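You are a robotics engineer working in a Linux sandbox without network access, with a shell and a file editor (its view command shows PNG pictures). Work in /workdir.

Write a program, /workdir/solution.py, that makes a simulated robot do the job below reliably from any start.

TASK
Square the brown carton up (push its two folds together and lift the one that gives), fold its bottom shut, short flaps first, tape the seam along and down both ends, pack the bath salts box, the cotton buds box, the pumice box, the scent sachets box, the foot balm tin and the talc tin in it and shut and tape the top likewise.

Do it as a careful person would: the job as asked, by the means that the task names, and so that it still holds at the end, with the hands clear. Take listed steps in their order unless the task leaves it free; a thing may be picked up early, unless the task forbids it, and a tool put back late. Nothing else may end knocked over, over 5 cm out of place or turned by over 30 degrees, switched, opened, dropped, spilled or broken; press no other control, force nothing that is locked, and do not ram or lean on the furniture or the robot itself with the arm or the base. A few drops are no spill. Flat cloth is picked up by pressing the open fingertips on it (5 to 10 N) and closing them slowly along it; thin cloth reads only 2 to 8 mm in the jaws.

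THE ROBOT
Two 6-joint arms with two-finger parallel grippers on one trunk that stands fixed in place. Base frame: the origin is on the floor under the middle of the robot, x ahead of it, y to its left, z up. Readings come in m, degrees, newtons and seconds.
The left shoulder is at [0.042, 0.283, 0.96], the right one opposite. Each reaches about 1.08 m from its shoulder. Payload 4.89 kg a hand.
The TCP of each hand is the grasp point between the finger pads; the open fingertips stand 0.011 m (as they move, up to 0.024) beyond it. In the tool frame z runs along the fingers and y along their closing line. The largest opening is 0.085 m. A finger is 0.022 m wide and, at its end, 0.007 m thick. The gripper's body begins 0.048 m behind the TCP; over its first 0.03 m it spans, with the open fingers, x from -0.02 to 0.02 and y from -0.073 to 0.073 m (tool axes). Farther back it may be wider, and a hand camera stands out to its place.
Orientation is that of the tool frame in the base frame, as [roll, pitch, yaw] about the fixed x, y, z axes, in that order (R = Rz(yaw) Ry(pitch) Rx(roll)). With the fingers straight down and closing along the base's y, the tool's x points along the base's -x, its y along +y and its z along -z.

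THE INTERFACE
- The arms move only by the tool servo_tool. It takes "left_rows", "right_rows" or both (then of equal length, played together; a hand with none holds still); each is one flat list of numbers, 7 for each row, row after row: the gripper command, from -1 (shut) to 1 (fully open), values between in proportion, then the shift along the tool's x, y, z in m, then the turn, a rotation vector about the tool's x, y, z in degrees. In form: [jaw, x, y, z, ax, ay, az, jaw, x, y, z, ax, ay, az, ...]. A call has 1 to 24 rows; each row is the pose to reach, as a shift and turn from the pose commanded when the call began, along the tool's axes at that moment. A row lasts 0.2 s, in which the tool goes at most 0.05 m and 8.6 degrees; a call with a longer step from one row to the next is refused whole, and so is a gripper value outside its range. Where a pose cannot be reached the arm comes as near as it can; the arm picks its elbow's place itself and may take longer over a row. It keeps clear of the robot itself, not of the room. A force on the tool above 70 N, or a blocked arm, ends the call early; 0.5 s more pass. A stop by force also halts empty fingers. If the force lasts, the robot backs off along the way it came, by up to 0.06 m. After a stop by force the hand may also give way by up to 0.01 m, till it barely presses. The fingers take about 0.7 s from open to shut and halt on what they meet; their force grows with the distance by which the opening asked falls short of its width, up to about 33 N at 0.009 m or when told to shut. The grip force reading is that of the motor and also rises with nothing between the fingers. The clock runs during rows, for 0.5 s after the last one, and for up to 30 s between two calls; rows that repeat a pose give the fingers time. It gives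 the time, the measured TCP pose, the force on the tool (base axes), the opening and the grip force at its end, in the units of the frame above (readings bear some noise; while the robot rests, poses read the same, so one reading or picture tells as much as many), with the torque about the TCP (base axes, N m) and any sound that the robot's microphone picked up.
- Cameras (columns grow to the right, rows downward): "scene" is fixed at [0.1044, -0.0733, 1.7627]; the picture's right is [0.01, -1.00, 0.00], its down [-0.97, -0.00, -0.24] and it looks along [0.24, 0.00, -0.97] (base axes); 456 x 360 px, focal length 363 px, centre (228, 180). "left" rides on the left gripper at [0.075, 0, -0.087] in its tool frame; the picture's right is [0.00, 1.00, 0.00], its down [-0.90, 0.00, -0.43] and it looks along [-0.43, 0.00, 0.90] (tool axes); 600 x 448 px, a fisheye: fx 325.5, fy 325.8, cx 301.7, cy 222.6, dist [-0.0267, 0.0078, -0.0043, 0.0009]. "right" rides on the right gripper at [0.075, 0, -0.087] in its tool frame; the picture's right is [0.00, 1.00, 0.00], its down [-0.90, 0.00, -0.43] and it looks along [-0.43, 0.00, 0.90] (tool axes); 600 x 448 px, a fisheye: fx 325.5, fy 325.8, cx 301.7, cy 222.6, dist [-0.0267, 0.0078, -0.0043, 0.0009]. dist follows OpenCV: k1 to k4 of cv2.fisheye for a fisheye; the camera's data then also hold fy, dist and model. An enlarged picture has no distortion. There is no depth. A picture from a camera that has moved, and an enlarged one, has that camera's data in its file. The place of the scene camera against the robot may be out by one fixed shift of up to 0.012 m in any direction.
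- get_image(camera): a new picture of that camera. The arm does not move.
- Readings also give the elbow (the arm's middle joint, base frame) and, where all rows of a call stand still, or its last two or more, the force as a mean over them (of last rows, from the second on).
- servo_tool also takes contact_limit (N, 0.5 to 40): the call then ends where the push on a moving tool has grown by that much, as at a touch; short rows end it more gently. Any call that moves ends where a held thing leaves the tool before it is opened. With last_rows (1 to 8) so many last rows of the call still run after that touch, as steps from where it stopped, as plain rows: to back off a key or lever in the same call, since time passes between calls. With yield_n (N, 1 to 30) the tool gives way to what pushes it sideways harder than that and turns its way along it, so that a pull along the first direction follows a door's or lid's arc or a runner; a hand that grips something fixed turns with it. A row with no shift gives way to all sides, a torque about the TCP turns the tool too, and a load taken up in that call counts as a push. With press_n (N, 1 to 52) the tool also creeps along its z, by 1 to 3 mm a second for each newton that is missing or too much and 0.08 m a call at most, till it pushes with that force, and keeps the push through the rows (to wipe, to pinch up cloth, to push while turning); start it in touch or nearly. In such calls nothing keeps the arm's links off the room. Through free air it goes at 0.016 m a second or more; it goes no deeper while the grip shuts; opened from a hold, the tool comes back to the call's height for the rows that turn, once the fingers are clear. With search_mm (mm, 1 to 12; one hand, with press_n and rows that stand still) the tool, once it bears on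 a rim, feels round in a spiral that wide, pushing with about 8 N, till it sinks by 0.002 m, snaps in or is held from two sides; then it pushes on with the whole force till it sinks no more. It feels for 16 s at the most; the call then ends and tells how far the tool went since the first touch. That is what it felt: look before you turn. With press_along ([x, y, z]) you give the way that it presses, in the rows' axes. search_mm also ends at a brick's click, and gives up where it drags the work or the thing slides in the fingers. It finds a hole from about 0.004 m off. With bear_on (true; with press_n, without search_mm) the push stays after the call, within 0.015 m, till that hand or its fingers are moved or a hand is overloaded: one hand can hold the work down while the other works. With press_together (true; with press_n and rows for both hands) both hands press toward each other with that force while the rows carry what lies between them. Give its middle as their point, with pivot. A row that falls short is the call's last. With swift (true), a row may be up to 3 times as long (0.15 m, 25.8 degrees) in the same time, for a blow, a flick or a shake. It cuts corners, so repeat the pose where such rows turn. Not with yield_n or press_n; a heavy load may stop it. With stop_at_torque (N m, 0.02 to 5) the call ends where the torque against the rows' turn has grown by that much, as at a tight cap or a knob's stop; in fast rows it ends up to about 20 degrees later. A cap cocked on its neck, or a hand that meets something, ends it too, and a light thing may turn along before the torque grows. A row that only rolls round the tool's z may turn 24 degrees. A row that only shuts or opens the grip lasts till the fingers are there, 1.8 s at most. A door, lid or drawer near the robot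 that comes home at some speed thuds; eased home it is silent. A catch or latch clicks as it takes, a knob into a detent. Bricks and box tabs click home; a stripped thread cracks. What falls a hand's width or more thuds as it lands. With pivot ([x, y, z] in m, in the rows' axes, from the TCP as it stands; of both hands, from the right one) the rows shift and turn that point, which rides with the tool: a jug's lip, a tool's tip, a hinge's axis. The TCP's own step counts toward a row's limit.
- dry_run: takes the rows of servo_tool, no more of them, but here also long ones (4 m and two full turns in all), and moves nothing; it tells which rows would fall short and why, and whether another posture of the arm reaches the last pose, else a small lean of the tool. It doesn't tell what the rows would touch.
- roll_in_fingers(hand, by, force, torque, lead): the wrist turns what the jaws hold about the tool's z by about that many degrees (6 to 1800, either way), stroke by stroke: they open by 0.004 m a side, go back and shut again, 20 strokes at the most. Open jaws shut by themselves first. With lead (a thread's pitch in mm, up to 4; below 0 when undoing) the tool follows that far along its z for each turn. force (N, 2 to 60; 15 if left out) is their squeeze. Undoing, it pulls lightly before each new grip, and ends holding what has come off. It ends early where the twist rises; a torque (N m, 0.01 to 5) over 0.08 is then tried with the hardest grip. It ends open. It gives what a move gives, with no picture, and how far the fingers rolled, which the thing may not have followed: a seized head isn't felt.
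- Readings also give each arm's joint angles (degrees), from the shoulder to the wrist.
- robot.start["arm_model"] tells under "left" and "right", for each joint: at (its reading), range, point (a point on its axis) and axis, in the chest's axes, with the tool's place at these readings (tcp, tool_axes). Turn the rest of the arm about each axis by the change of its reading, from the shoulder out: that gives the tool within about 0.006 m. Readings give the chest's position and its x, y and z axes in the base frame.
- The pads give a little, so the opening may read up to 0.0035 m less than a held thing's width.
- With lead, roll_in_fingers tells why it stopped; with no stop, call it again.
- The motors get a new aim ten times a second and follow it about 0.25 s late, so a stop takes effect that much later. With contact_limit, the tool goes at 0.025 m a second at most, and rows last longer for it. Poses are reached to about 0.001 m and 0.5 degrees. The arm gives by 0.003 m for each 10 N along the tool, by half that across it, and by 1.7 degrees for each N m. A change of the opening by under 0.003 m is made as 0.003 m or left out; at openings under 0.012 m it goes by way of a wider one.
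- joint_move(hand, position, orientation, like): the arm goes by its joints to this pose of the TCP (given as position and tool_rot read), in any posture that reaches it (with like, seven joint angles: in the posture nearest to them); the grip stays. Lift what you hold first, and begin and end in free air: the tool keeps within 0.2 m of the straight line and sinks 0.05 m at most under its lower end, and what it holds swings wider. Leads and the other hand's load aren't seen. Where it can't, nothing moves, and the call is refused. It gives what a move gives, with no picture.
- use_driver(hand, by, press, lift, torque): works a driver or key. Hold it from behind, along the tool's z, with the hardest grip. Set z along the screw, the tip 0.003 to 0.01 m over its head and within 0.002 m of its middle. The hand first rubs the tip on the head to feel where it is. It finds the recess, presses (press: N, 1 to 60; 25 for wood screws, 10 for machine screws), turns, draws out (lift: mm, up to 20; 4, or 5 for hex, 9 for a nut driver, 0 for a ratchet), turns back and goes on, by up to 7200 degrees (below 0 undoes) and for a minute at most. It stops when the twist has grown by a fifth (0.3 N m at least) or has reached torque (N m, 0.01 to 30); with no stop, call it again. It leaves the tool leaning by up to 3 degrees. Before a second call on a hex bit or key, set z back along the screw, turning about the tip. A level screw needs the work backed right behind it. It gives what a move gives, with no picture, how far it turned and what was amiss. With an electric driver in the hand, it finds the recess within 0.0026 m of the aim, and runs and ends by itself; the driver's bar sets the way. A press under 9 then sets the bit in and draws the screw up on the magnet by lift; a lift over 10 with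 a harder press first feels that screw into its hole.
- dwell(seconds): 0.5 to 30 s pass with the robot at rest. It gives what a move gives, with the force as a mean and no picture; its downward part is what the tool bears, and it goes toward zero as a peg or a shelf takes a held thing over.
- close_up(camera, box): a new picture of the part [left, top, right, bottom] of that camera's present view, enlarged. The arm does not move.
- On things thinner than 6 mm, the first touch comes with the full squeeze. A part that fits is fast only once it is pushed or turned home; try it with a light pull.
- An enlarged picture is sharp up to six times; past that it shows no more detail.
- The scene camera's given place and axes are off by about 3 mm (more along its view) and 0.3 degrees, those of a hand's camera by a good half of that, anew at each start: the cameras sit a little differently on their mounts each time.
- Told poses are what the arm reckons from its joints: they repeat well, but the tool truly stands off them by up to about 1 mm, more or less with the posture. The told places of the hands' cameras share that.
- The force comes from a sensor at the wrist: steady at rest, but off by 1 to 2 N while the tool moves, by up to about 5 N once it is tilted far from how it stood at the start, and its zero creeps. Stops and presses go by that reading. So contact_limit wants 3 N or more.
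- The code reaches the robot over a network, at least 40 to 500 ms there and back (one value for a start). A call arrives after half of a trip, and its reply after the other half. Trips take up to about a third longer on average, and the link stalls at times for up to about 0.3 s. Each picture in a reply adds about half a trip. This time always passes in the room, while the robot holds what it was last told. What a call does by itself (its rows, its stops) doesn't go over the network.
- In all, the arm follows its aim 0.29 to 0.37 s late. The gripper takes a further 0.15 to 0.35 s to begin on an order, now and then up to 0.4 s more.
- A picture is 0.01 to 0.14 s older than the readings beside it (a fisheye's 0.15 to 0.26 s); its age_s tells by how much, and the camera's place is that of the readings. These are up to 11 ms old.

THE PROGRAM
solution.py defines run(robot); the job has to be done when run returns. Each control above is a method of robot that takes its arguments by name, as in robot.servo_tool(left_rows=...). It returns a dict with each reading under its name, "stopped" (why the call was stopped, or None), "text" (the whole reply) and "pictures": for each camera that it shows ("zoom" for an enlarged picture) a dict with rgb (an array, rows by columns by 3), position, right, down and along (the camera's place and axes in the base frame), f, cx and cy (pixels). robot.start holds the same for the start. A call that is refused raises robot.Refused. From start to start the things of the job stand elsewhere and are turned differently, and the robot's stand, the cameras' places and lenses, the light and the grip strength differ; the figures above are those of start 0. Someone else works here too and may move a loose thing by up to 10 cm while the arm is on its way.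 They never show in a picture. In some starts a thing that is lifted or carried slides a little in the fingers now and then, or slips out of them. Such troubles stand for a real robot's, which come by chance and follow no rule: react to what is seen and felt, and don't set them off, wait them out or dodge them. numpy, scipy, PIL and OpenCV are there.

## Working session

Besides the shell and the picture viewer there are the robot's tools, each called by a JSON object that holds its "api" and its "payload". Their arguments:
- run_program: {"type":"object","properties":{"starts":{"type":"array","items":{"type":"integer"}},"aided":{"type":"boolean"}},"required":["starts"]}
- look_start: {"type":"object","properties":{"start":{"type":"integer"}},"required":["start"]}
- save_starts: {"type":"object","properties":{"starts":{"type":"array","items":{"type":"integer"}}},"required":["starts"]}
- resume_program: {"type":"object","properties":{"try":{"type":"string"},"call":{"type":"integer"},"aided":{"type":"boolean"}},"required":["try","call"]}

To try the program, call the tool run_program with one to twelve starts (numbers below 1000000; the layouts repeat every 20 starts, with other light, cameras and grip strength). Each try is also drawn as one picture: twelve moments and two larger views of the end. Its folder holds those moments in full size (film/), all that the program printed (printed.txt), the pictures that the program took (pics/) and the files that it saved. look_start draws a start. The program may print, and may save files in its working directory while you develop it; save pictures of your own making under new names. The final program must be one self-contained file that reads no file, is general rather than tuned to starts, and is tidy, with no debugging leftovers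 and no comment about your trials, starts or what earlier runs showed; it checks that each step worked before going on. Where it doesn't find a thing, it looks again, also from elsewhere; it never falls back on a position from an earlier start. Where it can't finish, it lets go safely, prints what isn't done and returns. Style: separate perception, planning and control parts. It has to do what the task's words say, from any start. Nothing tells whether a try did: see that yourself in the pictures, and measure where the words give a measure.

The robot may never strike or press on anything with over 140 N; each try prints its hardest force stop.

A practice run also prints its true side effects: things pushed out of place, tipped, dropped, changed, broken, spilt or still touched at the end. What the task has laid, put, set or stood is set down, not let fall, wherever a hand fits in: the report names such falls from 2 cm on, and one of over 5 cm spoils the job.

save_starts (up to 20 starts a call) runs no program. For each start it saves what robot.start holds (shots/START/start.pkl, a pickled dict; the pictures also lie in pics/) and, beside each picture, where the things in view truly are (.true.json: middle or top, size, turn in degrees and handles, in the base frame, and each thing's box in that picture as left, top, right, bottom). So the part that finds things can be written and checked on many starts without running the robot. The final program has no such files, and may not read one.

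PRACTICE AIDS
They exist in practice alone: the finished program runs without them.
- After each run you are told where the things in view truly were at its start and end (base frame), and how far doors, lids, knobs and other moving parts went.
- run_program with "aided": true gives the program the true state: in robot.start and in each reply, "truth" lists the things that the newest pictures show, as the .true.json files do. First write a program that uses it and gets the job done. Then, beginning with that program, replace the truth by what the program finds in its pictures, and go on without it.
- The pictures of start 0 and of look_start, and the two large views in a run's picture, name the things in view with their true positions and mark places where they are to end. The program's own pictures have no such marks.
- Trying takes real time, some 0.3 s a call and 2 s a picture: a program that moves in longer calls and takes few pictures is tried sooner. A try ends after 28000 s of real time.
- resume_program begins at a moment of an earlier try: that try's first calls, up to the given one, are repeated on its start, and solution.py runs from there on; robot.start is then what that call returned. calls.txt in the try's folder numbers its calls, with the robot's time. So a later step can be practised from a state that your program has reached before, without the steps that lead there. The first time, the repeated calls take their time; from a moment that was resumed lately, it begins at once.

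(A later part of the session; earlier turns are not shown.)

```bash
cd /workdir && wc -l src/*.py && cat build.py && cat dev/wrap.py
```

```text
    95 src/s1_geom.py
   130 src/s2_things.py
   306 src/s3_see.py
   163 src/s4_arm.py
   364 src/s5_moves.py
   271 src/s6_plan.py
   182 src/s7_rig.py
   644 src/s8_job.py
  2155 total
#!/usr/bin/env python3
"""build.py final | build.py [from=RUN:STEP,RUN:STEP] [last=N] [halt=0/1] [extra=file]"""
import sys,glob,base64,pickle,py_compile
src=''.join(open(f).read() for f in sorted(glob.glob('src/s[1-8]_*.py')))
if sys.argv[1:]!=['final']:
    a=dict(x.split('=') for x in sys.argv[1:]); states=[(0,0,None)]
    for f in a['from'].split(',') if 'from' in a else []:
        run,first=f.split(':'); d,=glob.glob('runs/%03d_*'%int(run)) if '_' not in run else ['runs/'+run]
        raw=open(f'{d}/state{first}.pkl','rb').read(); call=pickle.loads(raw)[-1]
        t=[float(l.split()[1]) for l in open(d+'/calls.txt') if l.split()[0]==str(call)][0]
        states.append((t,int(first),base64.b64encode(raw).decode())); print('resume',d,'call',call)
    src+='\nLAST, HALT, STATES = %s, %s, %r\n'%(a.get('last',99),a.get('halt',0),states)+open('dev/wrap.py').read()
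    if 'extra' in a: src+=open(a['extra']).read()
open('solution.py','w').write(src); py_compile.compile('solution.py')


# ---- development wrapper
import pickle, base64, sys, time, traceback, json
np.set_printoptions(precision=1, suppress=True, linewidth=200)
_log = open("log.txt", "w")
_job = None
def log(*a):
    _log.write("%d %.0f " % (Spy.calls, Spy.time) + " ".join(str(x) for x in a) + "\n"); _log.flush()
def mm(v): return np.round(np.asarray(v) * 1e3, 1)
class Spy:
    calls, time, truth, last = 0, 0, {}, None
    def __init__(s, robot): s.robot, s.start, s.Refused = robot, robot.start, robot.Refused
    def __getattr__(s, name):
        def call(**kw):
            r = getattr(s.robot, name)(**kw); Spy.calls += 1; Spy.time = r.get("time_s", Spy.time); Spy.last = r
            for t in r.get("truth") or []: Spy.truth[t["name"]] = dict(t, call=Spy.calls)
            for l in r["text"].split("\n"):
                if not l.startswith(("left_", "right_", "time_s", "chest", "left joints", "right joints", "stops so far", "taken", "hardest press", "heard: rip")) or "snap" in l: log("  MSG", l[:230])
            return r
        return call
def caller():
    return "/".join(f.name for f in traceback.extract_stack()[:-2] if f.name not in ("_run_module_as_main", "_run_code", "run", "attempt", "<lambda>", "<module>", "_attempt", "_w", "<genexpr>"))[-45:]
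_play = Rig.play
def play(self, rows, step=ROW_SHIFT, rest=0, touch=None):
    try: return _play(self, rows, step, rest, touch)
    finally:
        c = caller()
        if "follow" not in c:
            log(c, *["%s z%.0f e%.1f F%s T%s o%.1f g%.0f" % (h[0], self.tool(h)[2, 3] * 1e3, apart(self.tool(h), self.aim[h].tool)[0] * 1e3, self.force(h), np.round(np.array(self.reading[h + "_wrist_torque"]) * 10, 1), self.opening(h) * 1e3, self.reading[h + "_grasp_force"]) for h in HANDS if any(h in r for r in rows)])
Rig.play = play
_bear = Rig.bear
def bear(self, h, force):
    _bear(self, h, force); log(caller(), "bear z%.0f F%s T%s" % (self.tool(h)[2, 3] * 1e3, self.force(h), np.round(np.array(self.reading[h + "_wrist_torque"]) * 10, 1)))
Rig.bear = bear
_follow = Rig.follow
def follow(self, path, openings):
    ok = _follow(self, path, openings)
    cross = [h for i, h in enumerate(HANDS) if path[:, i, 4].min() * path[:, i, 4].max() < 0]
    if not ok: log("  joints", np.array([self.joints(h) for h in HANDS]).ravel())
    if cross or not ok: log("  route", "ok" if ok else "OFF", "crossing", cross, np.array([self.joints(h) for h in HANDS]).ravel() - path[-1].ravel())
    return ok
Rig.follow = follow
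_view = Rig.picture
def view(self, camera):
    v = _view(self, camera); sc = _job.scene; board = sc.board
    pickle.dump(dict(picture=Spy.last["pictures"][camera], balls=np.concatenate([self.arm(h).balls[0] for h in HANDS]), board=board, truth=Spy.last.get("truth"), who=caller(),
                     carton=tuple(sc.carton) if sc.carton else None, frames=dict(sc.frames), packed=list(_job.packed)), open("v%04d.pkl" % Spy.calls, "wb"))
    return v
Rig.picture = view
def true_carton():
    T = {k: v for k, v in Spy.truth.items() if v["call"] >= Spy.calls - 1}; g = lambda n: np.array(T["brown carton" + n]["centre"]) if "brown carton" + n in T else None
    s = ""
    for a, b in ((" left wall", " right wall"), ("", " back wall")):
        if g(a) is not None and g(b) is not None: d = g(a) - g(b); s += " c%s dir %.1f" % (mm((g(a) + g(b)) / 2), np.degrees(np.arctan2(d[1], d[0])))
    return s + " " + " ".join("%s=%.0f" % ("".join({"back": "k", "bottom": "B"}.get(w, w[0]) for w in k.split()[2:]), v["now"]) for k, v in sorted(T.items()) if "now" in v and k.startswith("brown"))
def described(name, frame):
    t = Spy.truth.get("red tape gun" if name == GUN else name)
    s = "%s %s %.1f" % (name, mm(frame[:2, 3]), yaw_of(frame))
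    return s + (" err %s %.1f" % (mm(frame[:2, 3] - t["centre"][:2]), (yaw_of(frame) - t["yaw"] + 90) % 180 - 90) if t else "")
def spy_on(name, say):
    inner = globals()[name]
    def _w(*a, **k):
        t0 = time.process_time(); r = inner(*a, **k); s = say(r, *a)
        if s: log(name, s, "(%.1fs)" % (time.process_time() - t0))
        return r
    globals()[name] = _w
spy_on("find_carton", lambda r, v, c, *a: "sup %.2f merit %.2f %s yaw %.1f skew %.1f roll %d %s %s moved %s | %s" % (r.support, r.merit, mm(r.thing[:2]), r.thing.yaw, r.thing.skew, c.roll, np.int32(c.top), np.int32(c.bottom), mm(np.subtract(r.thing[:2], c[:2])), true_carton()))
spy_on("search", lambda r, v, b, n: "sup %.2f %s" % (r.support, described(n, r.thing)))
spy_on("plan_carry", lambda r, *a: "None" if not r[1] else "%.0f %s %.0f roll %d %s" % (r[0] * 1e3, mm(r[1][:2]), r[1].yaw, r[1].roll, np.int32(list(r[2].values())).tolist()))
spy_on("plan_packing", lambda r, n, *a: "take_good" in caller() and "%s %s room %.0f lean %.0f" % (n, list(r[0].bends), r[2] * 1e3, np.degrees(np.arcsin(-r[0].style.tool[0, 2]))))
def _gg(r, view, gun):
    t = Spy.truth.get("red tape gun"); s = ""
    if t:
        c, h = apply(np.linalg.inv(gun), [t["centre"], t["handles"][0]]); s = "true du %.1f dw %.1f" % (c[0] * 1e3, 1e3 * (c[2] + (c[2] - h[2]) * 1.5))
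    a, b = apply(gun_slide(r - (_job.gun_gauge if _job.held else r)), [GUN_GRIP, GUN_ROLLER]) - [GUN_GRIP, GUN_ROLLER]
    return "du %.1f dw %.1f %s" % (a[0] * 1e3, b[2] * 1e3, s)
spy_on("handle_gauge", _gg)
spy_on("tape_seen", lambda r, *a: str(np.round(r, 2).tolist()))
_near = Scene.near
def near(self, name, views):
    r = _near(self, name, views)
    if "review" not in caller(): log("near sup %.2f" % r.support, described(name, r.thing))
    return r
Scene.near = near
_review = Scene.review
def review(self, views):
    old = dict(self.frames); _review(self, views)
    for n, f in self.frames.items():
        if f is not old[n]: log("REVIEW moved by", mm(f[:2, 3] - old[n][:2, 3]), described(n, f))
Scene.review = review
_clear = Job.get_clear
def get_clear(self):
    log("SETBACK", traceback.format_exc().splitlines()[-1], [f.name for f in traceback.extract_tb(sys.exc_info()[2])][1:])
    if HALT: raise SystemExit
    _clear(self)
Job.get_clear = get_clear
_attempt = Job.attempt
def attempt(self, step, n=[-1]):
    n[0] += 1; sc = self.scene
    _, FIRST, STATE = min(STATES, key=lambda s: abs(s[0] - self.rig.robot.start["time_s"]))
    if n[0] < FIRST: return None
    if n[0] == FIRST and STATE:
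        sc.board, sc.frames, c, _, g, self.packed, Spy.calls = pickle.loads(base64.b64decode(STATE))
        sc.camera_error = g[1] * np.ones(3) * (np.ndim(g[1]) > 0)
        sc.carton = Carton(*c) if c else None; sc.places = dict(sc.frames)
        self.gun_grip = g[0]
        if sc.carton: sc.locate_carton()
    if self.gun_grip is not None: pickle.dump((sc.board, sc.frames, tuple(sc.carton) if sc.carton else None, None, (self.gun_grip, sc.camera_error), self.packed, Spy.calls), open("state%d.pkl" % n[0], "wb"))
    log("=== STEP", n[0])
    if n[0] > LAST: raise SystemExit
    return _attempt(self, step)
Job.attempt = attempt
def run(robot):
    global _job
    _job = Job(Spy(robot))
    try: _job.run()
    except SystemExit: log("halted")
    except Exception: log(traceback.format_exc()); raise
```

```bash
cd /workdir && cat src/s1_geom.py src/s2_things.py src/s3_see.py
```

```text
"""Square up a flat carton, shut and tape its bottom, pack six goods, shut and tape its top.

Parts: geometry, the things, perception, planning (arm model, hand poses, choices) and control.
Lengths are in metres, angles in degrees, forces in newtons. A pose is a 4 x 4 matrix.
"""
import re
from collections import namedtuple
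from contextlib import suppress
from copy import copy
from functools import lru_cache
from itertools import groupby, product

import cv2
import numpy as np
from scipy.spatial.transform import Rotation

# ======================================================================================
# Geometry
# ======================================================================================

X, Y, Z = np.eye(3)
HANDS = ("left", "right")


def unit(v):
    return v / np.linalg.norm(v, axis=-1, keepdims=True)


def sin(degrees):
    return np.sin(np.radians(degrees))


def cos(degrees):
    return np.cos(np.radians(degrees))


def pose(position=(0, 0, 0), axes=np.eye(3)):
    result = np.zeros(np.shape(axes)[:-2] + (4, 4))
    result[..., :3, :3], result[..., :3, 3], result[..., 3, 3] = axes, position, 1
    return result


def turned(axis, degrees):
    return pose(axes=Rotation.from_rotvec(np.radians(degrees) * axis).as_matrix())


def placed(x, y, z, yaw):
    return pose((x, y, z)) @ turned(Z, yaw)


def yaw_of(frame):
    return np.degrees(np.arctan2(frame[1, 0], frame[0, 0]))


def apply(frame, points):
    return np.asarray(points) @ np.swapaxes(frame[..., :3, :3], -1, -2) + frame[..., None, :3, 3]


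def difference(start, end):
    """Shift and rotation vector that lead from one pose to another, in the axes of the first."""
    step = np.linalg.inv(start) @ end
    return step[..., :3, 3], Rotation.from_matrix(step[..., :3, :3]).as_rotvec(degrees=True)


def blend(start, end, share):
    shift, spin = difference(start, end)
    return start @ pose(shift * share, Rotation.from_rotvec(spin * share, degrees=True).as_matrix())


def apart(first, second):
    """Distance and angle between two poses."""
    return tuple(np.linalg.norm(part, axis=-1) for part in difference(first, second))


def outline(faces, count=10):
    """Points along the edges of some four-sided faces."""
    shares = np.linspace(0.02, 0.98, count)[:, None]
    return faces[:, :, None] * (1 - shares) + np.roll(faces, -1, 1)[:, :, None] * shares


def surface(faces):
    """Points all over some faces, as balls of no size."""
    edges = outline(faces, 7)
    points = np.linspace(edges[:, 0], edges[:, 2, ::-1], 5).reshape(-1, 3)
    return np.insert(points, 3, 0, -1)


def stages(*marks):
    """Rows that run evenly through marks, each given as (number of rows to get there, values...)."""
    rows = [np.array(marks[0][1:], float)]
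    for count, *values in marks[1:]:
        rows += list(np.linspace(rows[-1], values, count + 1)[1:])
    return rows


# ======================================================================================
# The things
# ======================================================================================

Box = namedtuple("Box", "frame half")
Colour = namedtuple("Colour", "hue depth glossy")    # depth: the saturation that counts in full
BROWN, RED, DARK = Colour(36, 0.19, False), Colour(3, 0.25, False), Colour(None, 0, False)

# The packing board. Its frame has x away from the robot.
TABLE_Z, BOARD_Z = 0.740, 0.748
BOARD_HALF = np.array([0.17, 0.43])

# The carton, measured between its creases. Flat, its frame has the fold that gives at +x.
HALF_LENGTH, HALF_WIDTH, HALF_HEIGHT = 0.11, 0.075, 0.051
FLAP, CARD = 0.076, 0.003
SHORT_DROP = 0.004      # the short flaps hinge this much nearer to the middle than the long ones
SPRING_BACK = 0.57      # a crease keeps this share of its greatest bend
FLAT_HALF = np.array([HALF_LENGTH + HALF_WIDTH, HALF_HEIGHT + FLAP])

# The tape gun lies on its side. Its frame has x from the handle to the head and z up.
GUN_LEVEL = 0.029       # of that frame over the board
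GUN_GRIP = np.array([-0.042, -0.0165, 0.0])
GUN_ROLL = np.array([0.036, 0.011, 0.0])
GUN_RIM = np.array([0.036, 0.0645, -0.025])     # the roll's lower edge, on the side away from the roller
GUN_ROLLER, ROLLER_RADIUS = np.array([0.1412, -0.0497, 0.0]), 0.012
HANDLE, HANDLE_HALF = np.array([-0.0895, GUN_GRIP[1], 0.0]), np.array([0.063, 0.0105, 0.013])
HANDLE_WIDTH = 0.022    # as the jaws read it

# The goods, in the order of packing. Their frames lie in the middle of their bases, with x along
# their lengths. A hand fits into the carton only along its centre line, so they go there in three stacks.
Good = namedtuple("Good", "size round colour stack")
GOODS = {
    "bath salts box": Good(np.array([0.078, 0.050, 0.036]), False, Colour(277, 0.11, True), 0),
    "cotton buds box": Good(np.array([0.072, 0.046, 0.032]), False, Colour(176, 0.14, True), 1),
    "pumice box": Good(np.array([0.070, 0.044, 0.028]), False, Colour(33, 0.22, True), 0),
    "scent sachets box": Good(np.array([0.064, 0.048, 0.030]), False, Colour(352, 0.09, True), 1),
    "foot balm tin": Good(np.array([0.050, 0.050, 0.030]), True, Colour(118, 0.15, True), 2),
    "talc tin": Good(np.array([0.044, 0.044, 0.038]), True, Colour(213, 0.15, True), 2),
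}
LID = 0.009     # of a tin, only this much is coloured


class Carton(namedtuple("Carton", "x y yaw skew roll top bottom")):
    """The opened carton: its place, how far it is out of square, and how it is rolled about the seam.

    roll is 0 when upright; top and bottom tell how far the short and the long flaps are folded in.
    """

    def height(self):
        """Height of its middle over the board."""
        if self.roll % 180:
            return CARD + HALF_WIDTH * cos(self.skew)
        under = self.top if self.roll % 360 else self.bottom
        return HALF_HEIGHT + max(CARD, FLAP * cos(under[1]) - 0.001)

    def frame(self):
        """An upright frame at its middle, with x along the seam toward the right hand's end."""
        return placed(self.x, self.y, BOARD_Z + self.height(), self.yaw)

    def mouth(self):
        """The same frame, raised to the creases of the upper long flaps."""
        return self.frame() @ pose(HALF_HEIGHT * Z)

    def upper(self):
        return self.bottom if self.roll % 360 else self.top

    def folded(self, short, long):
        return self._replace(**{"bottom" if self.roll % 360 else "top": (short, long)})

    def faces(self):
        across = turned(Z, self.skew)[:3, 1]
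        ends, sides = (HALF_LENGTH + 0.002) * X, (HALF_WIDTH + 0.002) * across
        faces = []
        for kind, middle, half, out in ((0, ends, sides, np.cross(across, Z)), (1, sides, ends, Y)):
            height = HALF_HEIGHT + 0.002 - (0 if kind else SHORT_DROP)
            for side in (1, -1):
                bottom, top = ([side * middle + up * height, side * middle + up * (height + FLAP * cos(flaps[kind]))
                                - side * out * FLAP * sin(flaps[kind])] for up, flaps in ((-Z, self.bottom), (Z, self.top)))
                faces += [(a - half, a + half, b + half, b - half) for a, b in (bottom, top, (bottom[0], top[0]))]
        return apply(self.frame() @ turned(X, self.roll), faces)

    def box(self):
        return bounds(self.frame(), self.faces())


def bounds(frame, faces):
    """The least box along the axes of a frame that holds some faces."""
    points = apply(np.linalg.inv(frame), faces.reshape(-1, 3))
    return Box(frame @ pose((points.max(0) + points.min(0)) / 2), np.ptp(points, axis=0) / 2)


def prism(middle, half, height, sides=4):
    """The faces of an upright block, or with more sides of a drum, that stands on middle."""
    angles = (np.arange(sides) + 0.5) * 360 / sides
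    ring = np.column_stack([cos(angles) * half[0], sin(angles) * half[1], 0 * angles]) / cos(180 / sides)
    following, up = np.roll(ring, 1, 0), height * Z
    return middle + np.concatenate([np.stack([ring, following, following + up, ring + up], 1),
                                    np.stack([ring, following, 0 * ring, 0 * ring], 1) + up])


# The rigid things: the faces by which each is seen, their colour, blocks that hold all of it, and the
# poses over the board in which it can come to rest, the proper one first.
Rigid = namedtuple("Rigid", "faces colour blocks rests")
FLAT, GUN = "flat carton", "tape gun"
BOARD_FACES = prism(0 * Z, BOARD_HALF, 0.0)
FLAT_FACES = prism(0 * Z, FLAT_HALF, 3 * CARD)
GUN_RED_FACES = np.concatenate([prism(HANDLE - HANDLE_HALF[2] * Z, HANDLE_HALF, 2 * HANDLE_HALF[2]),
                                prism(GUN_ROLL + 0.026 * Z, (0.037, 0.037), 0.0, 14)])
GUN_BLOCKS = [prism(np.array([x, y, -GUN_LEVEL]), half, 2 * GUN_LEVEL) for x, y, *half in
              ((-0.088, -0.0165, 0.066, 0.013), (0.033, 0.011, 0.057, 0.054), (0.122, -0.026, 0.032, 0.037))]
GUN_RESTS = [pose(height * Z) @ turned(Y, -pitch) @ turned(X, roll)
             for height, pitch, roll in ((GUN_LEVEL, 0, 0), (GUN_LEVEL, 0, 180), (0.0513, 21.8, -90), (0.045, 6.7, 90))]


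def rigid_good(good):
    def faces(depth):
        return prism((good.size[2] - depth) * Z, good.size / 2, depth, 14 if good.round else 4)

    rests = [pose(), pose(good.size[1] / 2 * Z) @ turned(X, 90), pose(good.size[0] / 2 * Z) @ turned(Y, 90)]
    return Rigid(faces(LID if good.round else good.size[2]), good.colour, [faces(good.size[2])], rests[:3 - good.round])


RIGID = {FLAT: Rigid(FLAT_FACES, BROWN, [FLAT_FACES], [pose()]), GUN: Rigid(GUN_RED_FACES, RED, GUN_BLOCKS, GUN_RESTS),
         **{name: rigid_good(good) for name, good in GOODS.items()}}


def rigid_boxes(name, frame):
    return [bounds(frame, apply(frame, block)) for block in RIGID[name].blocks]


# ======================================================================================
# Perception
# ======================================================================================

CHROMA = np.array([[1, 0], [-0.5, 0.866], [-0.5, -0.866]], np.float32)
COARSE, FINE = np.array([0.04, 0.025, 0.012]), np.array([0.012, 0.006, 0.004, 0.004])    # how far edges are sought, round by round
Found = namedtuple("Found", "thing support merit")    # support: the share of its outline that the pictures bear out
SURE, CERTAIN = 0.62, 0.78      # support from which a thing counts as found where it is sought, and where not


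class View:
    """A picture with its camera. What the arms hide in it reads as NaN."""

    def __init__(self, picture, balls=np.zeros((0, 4)), board=None):
        self.origin = np.array(picture["position"], float)
        self.axes = Rotation.from_matrix(np.column_stack([picture[axis] for axis in ("right", "down", "along")])).as_matrix()
        self.focal = np.array([picture["f"], picture.get("fy", picture["f"])])
        self.centre = np.array([picture["cx"], picture["cy"]]) - 0.5
        self.warp = picture["dist"] if picture.get("model") == "fisheye" else None
        self.rgb = cv2.GaussianBlur(np.float32(picture["rgb"]), (0, 0), 0.7)
        self.tint, self.grey, self.cache = np.zeros(2, np.float32), 130.0, {}
        hidden = np.uint8(self.rgb.max(-1) < 12) | self.cover(self.rims(balls))
        self.rgb[cv2.dilate(hidden, np.ones((5, 5), np.uint8)) > 0] = np.nan
        if board is not None:
            self.balance(board)

    def project(self, points):
        local = (points - self.origin) @ self.axes
        if self.warp is None:
            return self.centre + self.focal * local[..., :2] / np.maximum(local[..., 2:], 0.01)
        aside = np.linalg.norm(local[..., :2], axis=-1, keepdims=True) + 1e-9
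        angle = np.minimum(np.arctan2(aside, local[..., 2:]), 1.9)
        angle = angle * (1 + sum(k * angle ** (2 * power + 2) for power, k in enumerate(self.warp)))
        return self.centre + self.focal * angle * local[..., :2] / aside

    def rims(self, balls):
        """The outlines of those balls that lie before the camera, as rings of directions."""
        away = balls[:, :3] - self.origin
        distance = np.linalg.norm(away, axis=-1)
        before = (distance > balls[:, 3] + 0.01) & (away @ self.axes[:, 2] > 0.1 * distance)
        ahead, spread = unit(away[before])[:, None], (balls[:, 3] / distance)[before, None, None]
        first, angles = unit(np.cross(ahead, (0.3, 0.9, 0.1))), np.arange(0, 360, 30)[:, None]
        ring = first * cos(angles) + np.cross(ahead, first) * sin(angles)
        return self.origin + ahead * np.sqrt(1 - spread ** 2) + ring * spread

    def cover(self, polygons):
        mask = np.zeros(self.rgb.shape[:2], np.uint8)
        for polygon in np.int32(np.clip(self.project(polygons), -3000, 3000) * 16):
            cv2.fillPoly(mask, [polygon], 1, shift=4)
        return mask

    def without(self, faces):
        """A copy that leaves out the parts of the picture that show some known faces."""
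        view = copy(self)
        hidden = cv2.dilate(self.cover(outline(faces).reshape(len(faces), -1, 3)), np.ones((7, 7), np.uint8))
        view.rgb, view.cache = np.where(hidden[..., None], np.float32(np.nan), self.rgb), {}
        return view

    def balance(self, board):
        """Take the grey board as the measure of the light's colour and strength."""
        colours = self.colours(apply(board, grid(BOARD_HALF - 0.01, 0.015))).reshape(-1, 3)
        colours = colours[np.linalg.norm(np.nan_to_num(chroma(colours), nan=1), axis=-1) < 0.08]
        if len(colours) > 30:
            self.tint, self.grey = np.median(chroma(colours), 0), np.median(colours)
            self.cache.clear()

    def colours(self, points):
        return sample(self.rgb, self.project(points))

    def likeness(self, colour):
        """An image of how much each pixel is of a colour, from 0 to 1; gloss may turn it white."""
        if colour not in self.cache:
            if colour.hue is None:
                value = 1.6 - self.rgb.mean(-1) / 140
            else:
                along, off = np.moveaxis((chroma(self.rgb) - self.tint) @ np.float32(turned(Z, colour.hue)[:2, :2]), -1, 0)
                value = (along - np.abs(off) * (1.5 if colour.glossy else 1.0)) / colour.depth
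            if colour.glossy:
                value = np.maximum(value, 0) + np.clip((self.rgb.min(-1) - self.grey - 25) / max(215 - self.grey, 40), 0, 1)
            self.cache[colour] = np.float32(np.clip(value, 0, 1))
        return self.cache[colour]

    def edges(self, points, colour, reach):
        """Seek the thing's edge across the outline of a model, given as points round each face.

        Gives which points were used, their normals in metres for each pixel, and the gaps (NaN: no edge).
        """
        pixels = self.project(points)
        normals = unit(np.gradient(pixels, axis=2)[..., ::-1] * (1, -1) + 1e-9).reshape(-1, 2)
        pixels, mask = pixels.reshape(-1, 2), np.float32(self.cover(points.reshape(len(points), -1, 3)))
        sides = sample(mask, pixels - 2.5 * normals) - sample(mask, pixels + 2.5 * normals)
        image = self.likeness(colour)
        used = np.flatnonzero((np.abs(np.nan_to_num(sides)) > 0.9) & np.isfinite(sample(image, pixels)))
        if not len(used):
            return used, np.zeros((0, 2)), np.zeros(0)
        normals = normals[used] * np.sign(sides[used])[:, None]
        scale = np.linalg.norm(points.reshape(-1, 3)[used] - self.origin, axis=-1)[:, None] / self.focal[0]
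        shares = np.linspace(-1, 1, 41)
        places = pixels[used, None] + (shares * reach / scale)[..., None] * normals[:, None]
        width = (np.maximum(1.5, reach / scale / 20) * normals)[:, None]
        drops = np.max([np.nan_to_num(sample(each, places - width) - sample(each, places + width))
                        for each in (image, self.likeness(colour._replace(glossy=False)))], 0)
        best = np.argmax(drops * (1 - 0.4 * np.abs(shares)), -1)
        strong = drops[np.arange(len(used)), best] > 0.2
        return used, normals * scale, np.where(strong, shares[best] * reach, np.nan)


def chroma(rgb):
    return rgb @ CHROMA / (rgb.sum(-1, keepdims=True) + 12)


def sample(image, pixels):
    places = np.float32(pixels).reshape(-1, pixels.shape[-2], 2)
    values = cv2.remap(image, places, None, cv2.INTER_LINEAR, borderValue=(np.nan,) * 3)
    return values.reshape(pixels.shape[:-1] + image.shape[2:])


def grid(half, step):
    """Points on a level rectangle round the origin."""
    xs, ys = np.meshgrid(np.arange(-half[0], half[0] + 1e-6, step), np.arange(-half[1], half[1] + 1e-6, step), indexing="ij")
    return np.stack([xs, ys, 0 * xs], -1)


def fit(views, faces_at, values, colour, reaches):
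    """Move a model onto the edges in some pictures. Its values are x, y and any number of angles."""
    values = np.array(values, float)
    steps = np.diag([0.001, 0.001] + [0.5] * (len(values) - 2))
    for reach in reaches:
        points = outline(faces_at(values))
        nudged = np.array([outline(faces_at(values + step)).reshape(-1, 3) for step in steps])
        lengths = np.linalg.norm(np.gradient(points, axis=2), axis=-1).ravel()
        parts = []
        for view in views:
            used, normals, gaps = view.edges(points, colour, reach)
            motion = view.project(nudged[:, used]) - view.project(points.reshape(-1, 3)[used])
            parts.append(np.column_stack([lengths[used], gaps, (motion * normals).sum(-1).T]))
        parts = np.concatenate(parts)
        in_view, parts = parts[:, 0].sum(), parts[np.isfinite(parts[:, 1])]
        weights, gaps, slopes = parts[:, 0], parts[:, 1], parts[:, 2:]
        change, left = np.zeros(len(values)), 0 * gaps
        for _ in range(4):
            weighted = slopes * (weights / (1 + (4 * left / reach) ** 2))[:, None]
            change = np.linalg.solve(weighted.T @ slopes + 2e-9 * np.eye(len(values)), weighted.T @ gaps)
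            left = gaps - slopes @ change
        values += change @ steps
    met = weights[np.abs(left) < 0.0018 + 0.3 * reach].sum()
    return Found(values, met / (in_view + 0.03), met - (in_view - met) / 2)


def best_fit(views, faces_at, starts, colour):
    """Fit roughly from each of the starts, then finely from the best of them."""
    if len(starts) > 1:
        reaches = np.minimum(COARSE, np.linalg.norm(np.ptp(faces_at(starts[0]), axis=(0, 1))) / 6)
        rough = sorted((fit(views, faces_at, start, colour, reaches) for start in starts), key=lambda found: -found.merit)
        starts = [found.thing for found in rough[:4]]
    return max((fit(views, faces_at, start, colour, FINE) for start in starts), key=lambda found: found.merit)


def find_rigid(views, faces, colour, frames):
    """Find a rigid thing, beginning at some likely frames in which it rests alike."""
    rest = np.linalg.inv(placed(*frames[0][:2, 3], 0, yaw_of(frames[0]))) @ frames[0]

    def frame_at(values):
        return placed(values[0], values[1], 0, values[2]) @ rest

    starts = [(*frame[:2, 3], yaw_of(frame @ np.linalg.inv(rest))) for frame in frames]
    found = best_fit(views, lambda values: apply(frame_at(values), faces), starts, colour)
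    return found._replace(thing=frame_at(found.thing))


def densest(views, colour, area, half, size, count=1):
    """The places in a level area where the pictures show most of a colour over a patch of some size."""
    points = apply(area, grid(half, size / 12))
    seen = np.array([sample(view.likeness(colour._replace(glossy=False)), view.project(points)) for view in views])
    steepness = np.isfinite(seen) * np.array([unit(view.origin - points)[..., 2] ** 4 for view in views])
    share = np.nansum(seen * steepness, 0) / (steepness.sum(0) + 0.1)
    share, places = cv2.blur(np.float32(share), (12, 12), borderType=cv2.BORDER_CONSTANT), []
    for _ in range(count):
        places.append(points[np.unravel_index(np.argmax(share), share.shape)])
        share[np.linalg.norm(points - places[-1], axis=-1) < size / 2] = 0
    return places


def around(frame, alongs=(0,), acrosses=(0,), yaws=(0,)):
    return [frame @ placed(x, y, 0, yaw) for x, y, yaw in product(alongs, acrosses, yaws)]


def search_flat(views, area, half):
    """The flat carton in a level area, not yet knowing which fold gives."""
    place, = densest(views, BROWN, area, half, 0.22)
    return find_rigid(views, FLAT_FACES, BROWN, around(pose(place), (-0.04, 0.04), (-0.04, 0.04), range(0, 180, 30)))


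def giving_fold_ahead(views, flat):
    """Turn the flat carton's frame so that the slots between the upper flaps lie at its +x."""
    def darkness(x):
        points = [[(x + shift, side * y, 3 * CARD) for y in np.linspace(0.062, 0.118, 12)]
                  for shift in np.linspace(-0.012, 0.012, 25) for side in (1, -1)]
        lines = np.array([np.nan_to_num(view.colours(apply(flat, points)).mean(-1), nan=np.inf) for view in views])
        lines = np.median(lines, -1).reshape(len(views), -1, 2)
        usual = np.median(lines, 1)
        return np.sum(1 - lines.min(1)[np.isfinite(usual)] / usual[np.isfinite(usual)])

    slot = HALF_LENGTH - HALF_WIDTH
    return flat if darkness(slot) >= darkness(-slot) else flat @ turned(Z, 180)


def find_board(views, flat):
    """The dark board under the flat carton."""
    guess = flat @ turned(Z, 90 if flat[0, 1] > 0 else -90)
    return find_rigid(views, BOARD_FACES, DARK, around(guess, (-0.05, 0, 0.05), np.arange(-0.18, 0.19, 0.06), (-12, 0, 12)))


def search_resting(views, board, name, rest):
    """The gun or a good in one of its resting poses, on the board or on the table just beside it."""
    rigid, upright = RIGID[name], rest[2, 2] > 0.9
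    if name != GUN:
        mark, size, count = GOODS[name].size[2] * Z, GOODS[name].size[1], 4
        yaws = range(0, 180 if upright else 360, 180 if upright and GOODS[name].round else 30)
    else:
        mark, size, count = (GUN_ROLL + 0.026 * Z, 0.055, 1) if upright else (HANDLE, 0.04, 3)
        yaws = range(0, 360, 20)
    mark = apply(rest, [mark])[0]
    places = densest(views, rigid.colour, board @ pose((0.025, 0, mark[2])), BOARD_HALF + 0.04, size, count)
    frames = [placed(*place, yaw) @ pose(-mark) @ rest for place in places for yaw in yaws]
    found = find_rigid(views, rigid.faces, rigid.colour, frames)
    if (np.abs(np.linalg.inv(board) @ found.thing)[:2, 3] < BOARD_HALF + 0.012).all():
        return found
    return find_rigid(views, rigid.faces, rigid.colour, [pose((TABLE_Z - BOARD_Z) * Z) @ found.thing])


def search(views, board, name, fallen=False):
    """A rigid thing, wherever it lies; with fallen, in any of its resting poses."""
    if name == FLAT:
        return search_flat(views, board, BOARD_HALF)
    found = search_resting(views, board, name, RIGID[name].rests[0])
    others = [search_resting(views, board, name, rest) for rest in RIGID[name].rests[1:] if fallen and found.support < CERTAIN]
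    return max([found] + others, key=lambda each: each.merit * (1.15 if each is found else 1))


class Gauge:
    """Tells from the left hand's pictures of its handle how the held gun has slid since the first of them."""

    PLACES = np.array([-0.045, -0.06, -0.075, -0.09])      # where the handle's width is read, from the grip
    TOP = GUN_GRIP + HANDLE_HALF[2] * Z

    def __init__(self, view, gun):
        self.gun = np.linalg.inv(pose(view.origin, view.axes)) @ gun
        self.first = self.readings(view, 0.025, 0.02)

    def colours(self, view, points):
        return np.moveaxis(view.colours(apply(pose(view.origin, view.axes) @ self.gun, self.TOP + points)), -1, 0)

    def border(self, view, start, across, steps, inside, weights=1.0):
        lines = start + steps[:, None] * across + np.linspace(-0.007, 0.007, 15)[:, None, None] * np.cross(Z, across)
        signal = inside(*self.colours(view, lines))
        drop = np.maximum(np.nan_to_num(signal[:, :-16] - signal[:, 16:]), 0).mean(0) * weights
        return np.average(steps[8:-8], weights=np.maximum(drop, 1e-3) ** 6)

    def readings(self, view, likely, spread):
        """Where the handle seems to end, and how near to the camera it seems at some places."""
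        along, across = np.arange(0.008, 0.04, 0.00005), np.arange(0.006, 0.016, 0.00005)
        end = self.border(view, 0 * X, X, along, lambda r, g, b: 0.8 * np.log(b + 6) - np.log(g + 6),
                          1 / (1 + ((along[8:-8] - likely) / spread) ** 2))
        widths = [sum(self.border(view, x * X, side, across, lambda r, g, b: np.maximum(r - 1.15 * g, 0)) for side in (Y, -Y))
                  for x in self.PLACES]
        return np.append(end, np.log(widths) * (np.linalg.inv(self.gun)[2, 3] - 0.008))

    def slide(self, view):
        """The likeliest slide and turn of the gun between the pads."""
        red, green, _ = self.colours(view, np.arange(-0.02, -0.09, -0.001)[:, None] * X + np.outer((-0.005, 0, 0.005), Y)[:, None])
        gone = 0.001 * (red < 1.3 * green + 3).all(0).sum()
        if gone > 0.008:
            return pose((0.02 + gone) * X)
        change = self.readings(view, self.first[0], 0.007) - self.first
        effects = np.vstack([(1, 1.3, 0.03), np.column_stack([0 * self.PLACES, 1 + 0 * self.PLACES, self.PLACES]), np.eye(3)])
        spreads = np.array([0.001] + [0.002] * len(self.PLACES) + [0.0015, 0.0015, 0.08])
        along, rise, slope = np.linalg.lstsq(effects / spreads[:, None], np.append(change, (0, 0, 0)) / spreads, rcond=None)[0]
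        return pose(GUN_GRIP + (along, 0, rise)) @ turned(Y, -np.degrees(slope)) @ pose(-GUN_GRIP)


def tape_seen(views, carton):
    """The shares of the seam and of the upper parts of both end walls whose colour shows tape."""
    def shows(view, point, normal):
        line = apply(carton.mouth(), point + np.outer((-0.01, -0.006, 0.006, 0.01, -0.05, -0.045, 0.045, 0.05), Y))
        middle, sides = np.median(chroma(view.colours(line)).reshape(2, 4, 2), 1)
        return unit(view.origin - line[0]) @ carton.mouth()[:3, :3] @ normal > 0.25 and np.linalg.norm(middle - sides) > 0.03

    parts = [(np.linspace((-0.1, 0, CARD), (0.1, 0, CARD), 11), Z)]
    parts += [(end * (HALF_LENGTH + CARD) - np.outer(np.linspace(0.01, 0.04, 6), Z), end) for end in (X, -X)]
    return [np.mean([any(shows(view, point, normal) for view in views) for point in points]) for points, normal in parts]


def find_carton(views, carton, wide=False):
    """The opened carton near where it is thought to be; its skew is sought while no flap holds it."""
    count = 3 if any(carton.top + carton.bottom) else 4

    def carton_at(values):
        return Carton(*values, *carton[count:])

    shifts = product((-0.1, -0.05, 0, 0.05, 0.1), (-0.1, -0.05, 0, 0.05, 0.1), (-15, 15)) if wide else [(0, 0, 0)] * 2
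    starts = [np.add(carton[:count], (*shift, 0)[:count]) for shift in shifts]
    found = best_fit(views, lambda values: carton_at(values).faces(), starts, BROWN)
    return found._replace(thing=carton_at(found.thing))
```

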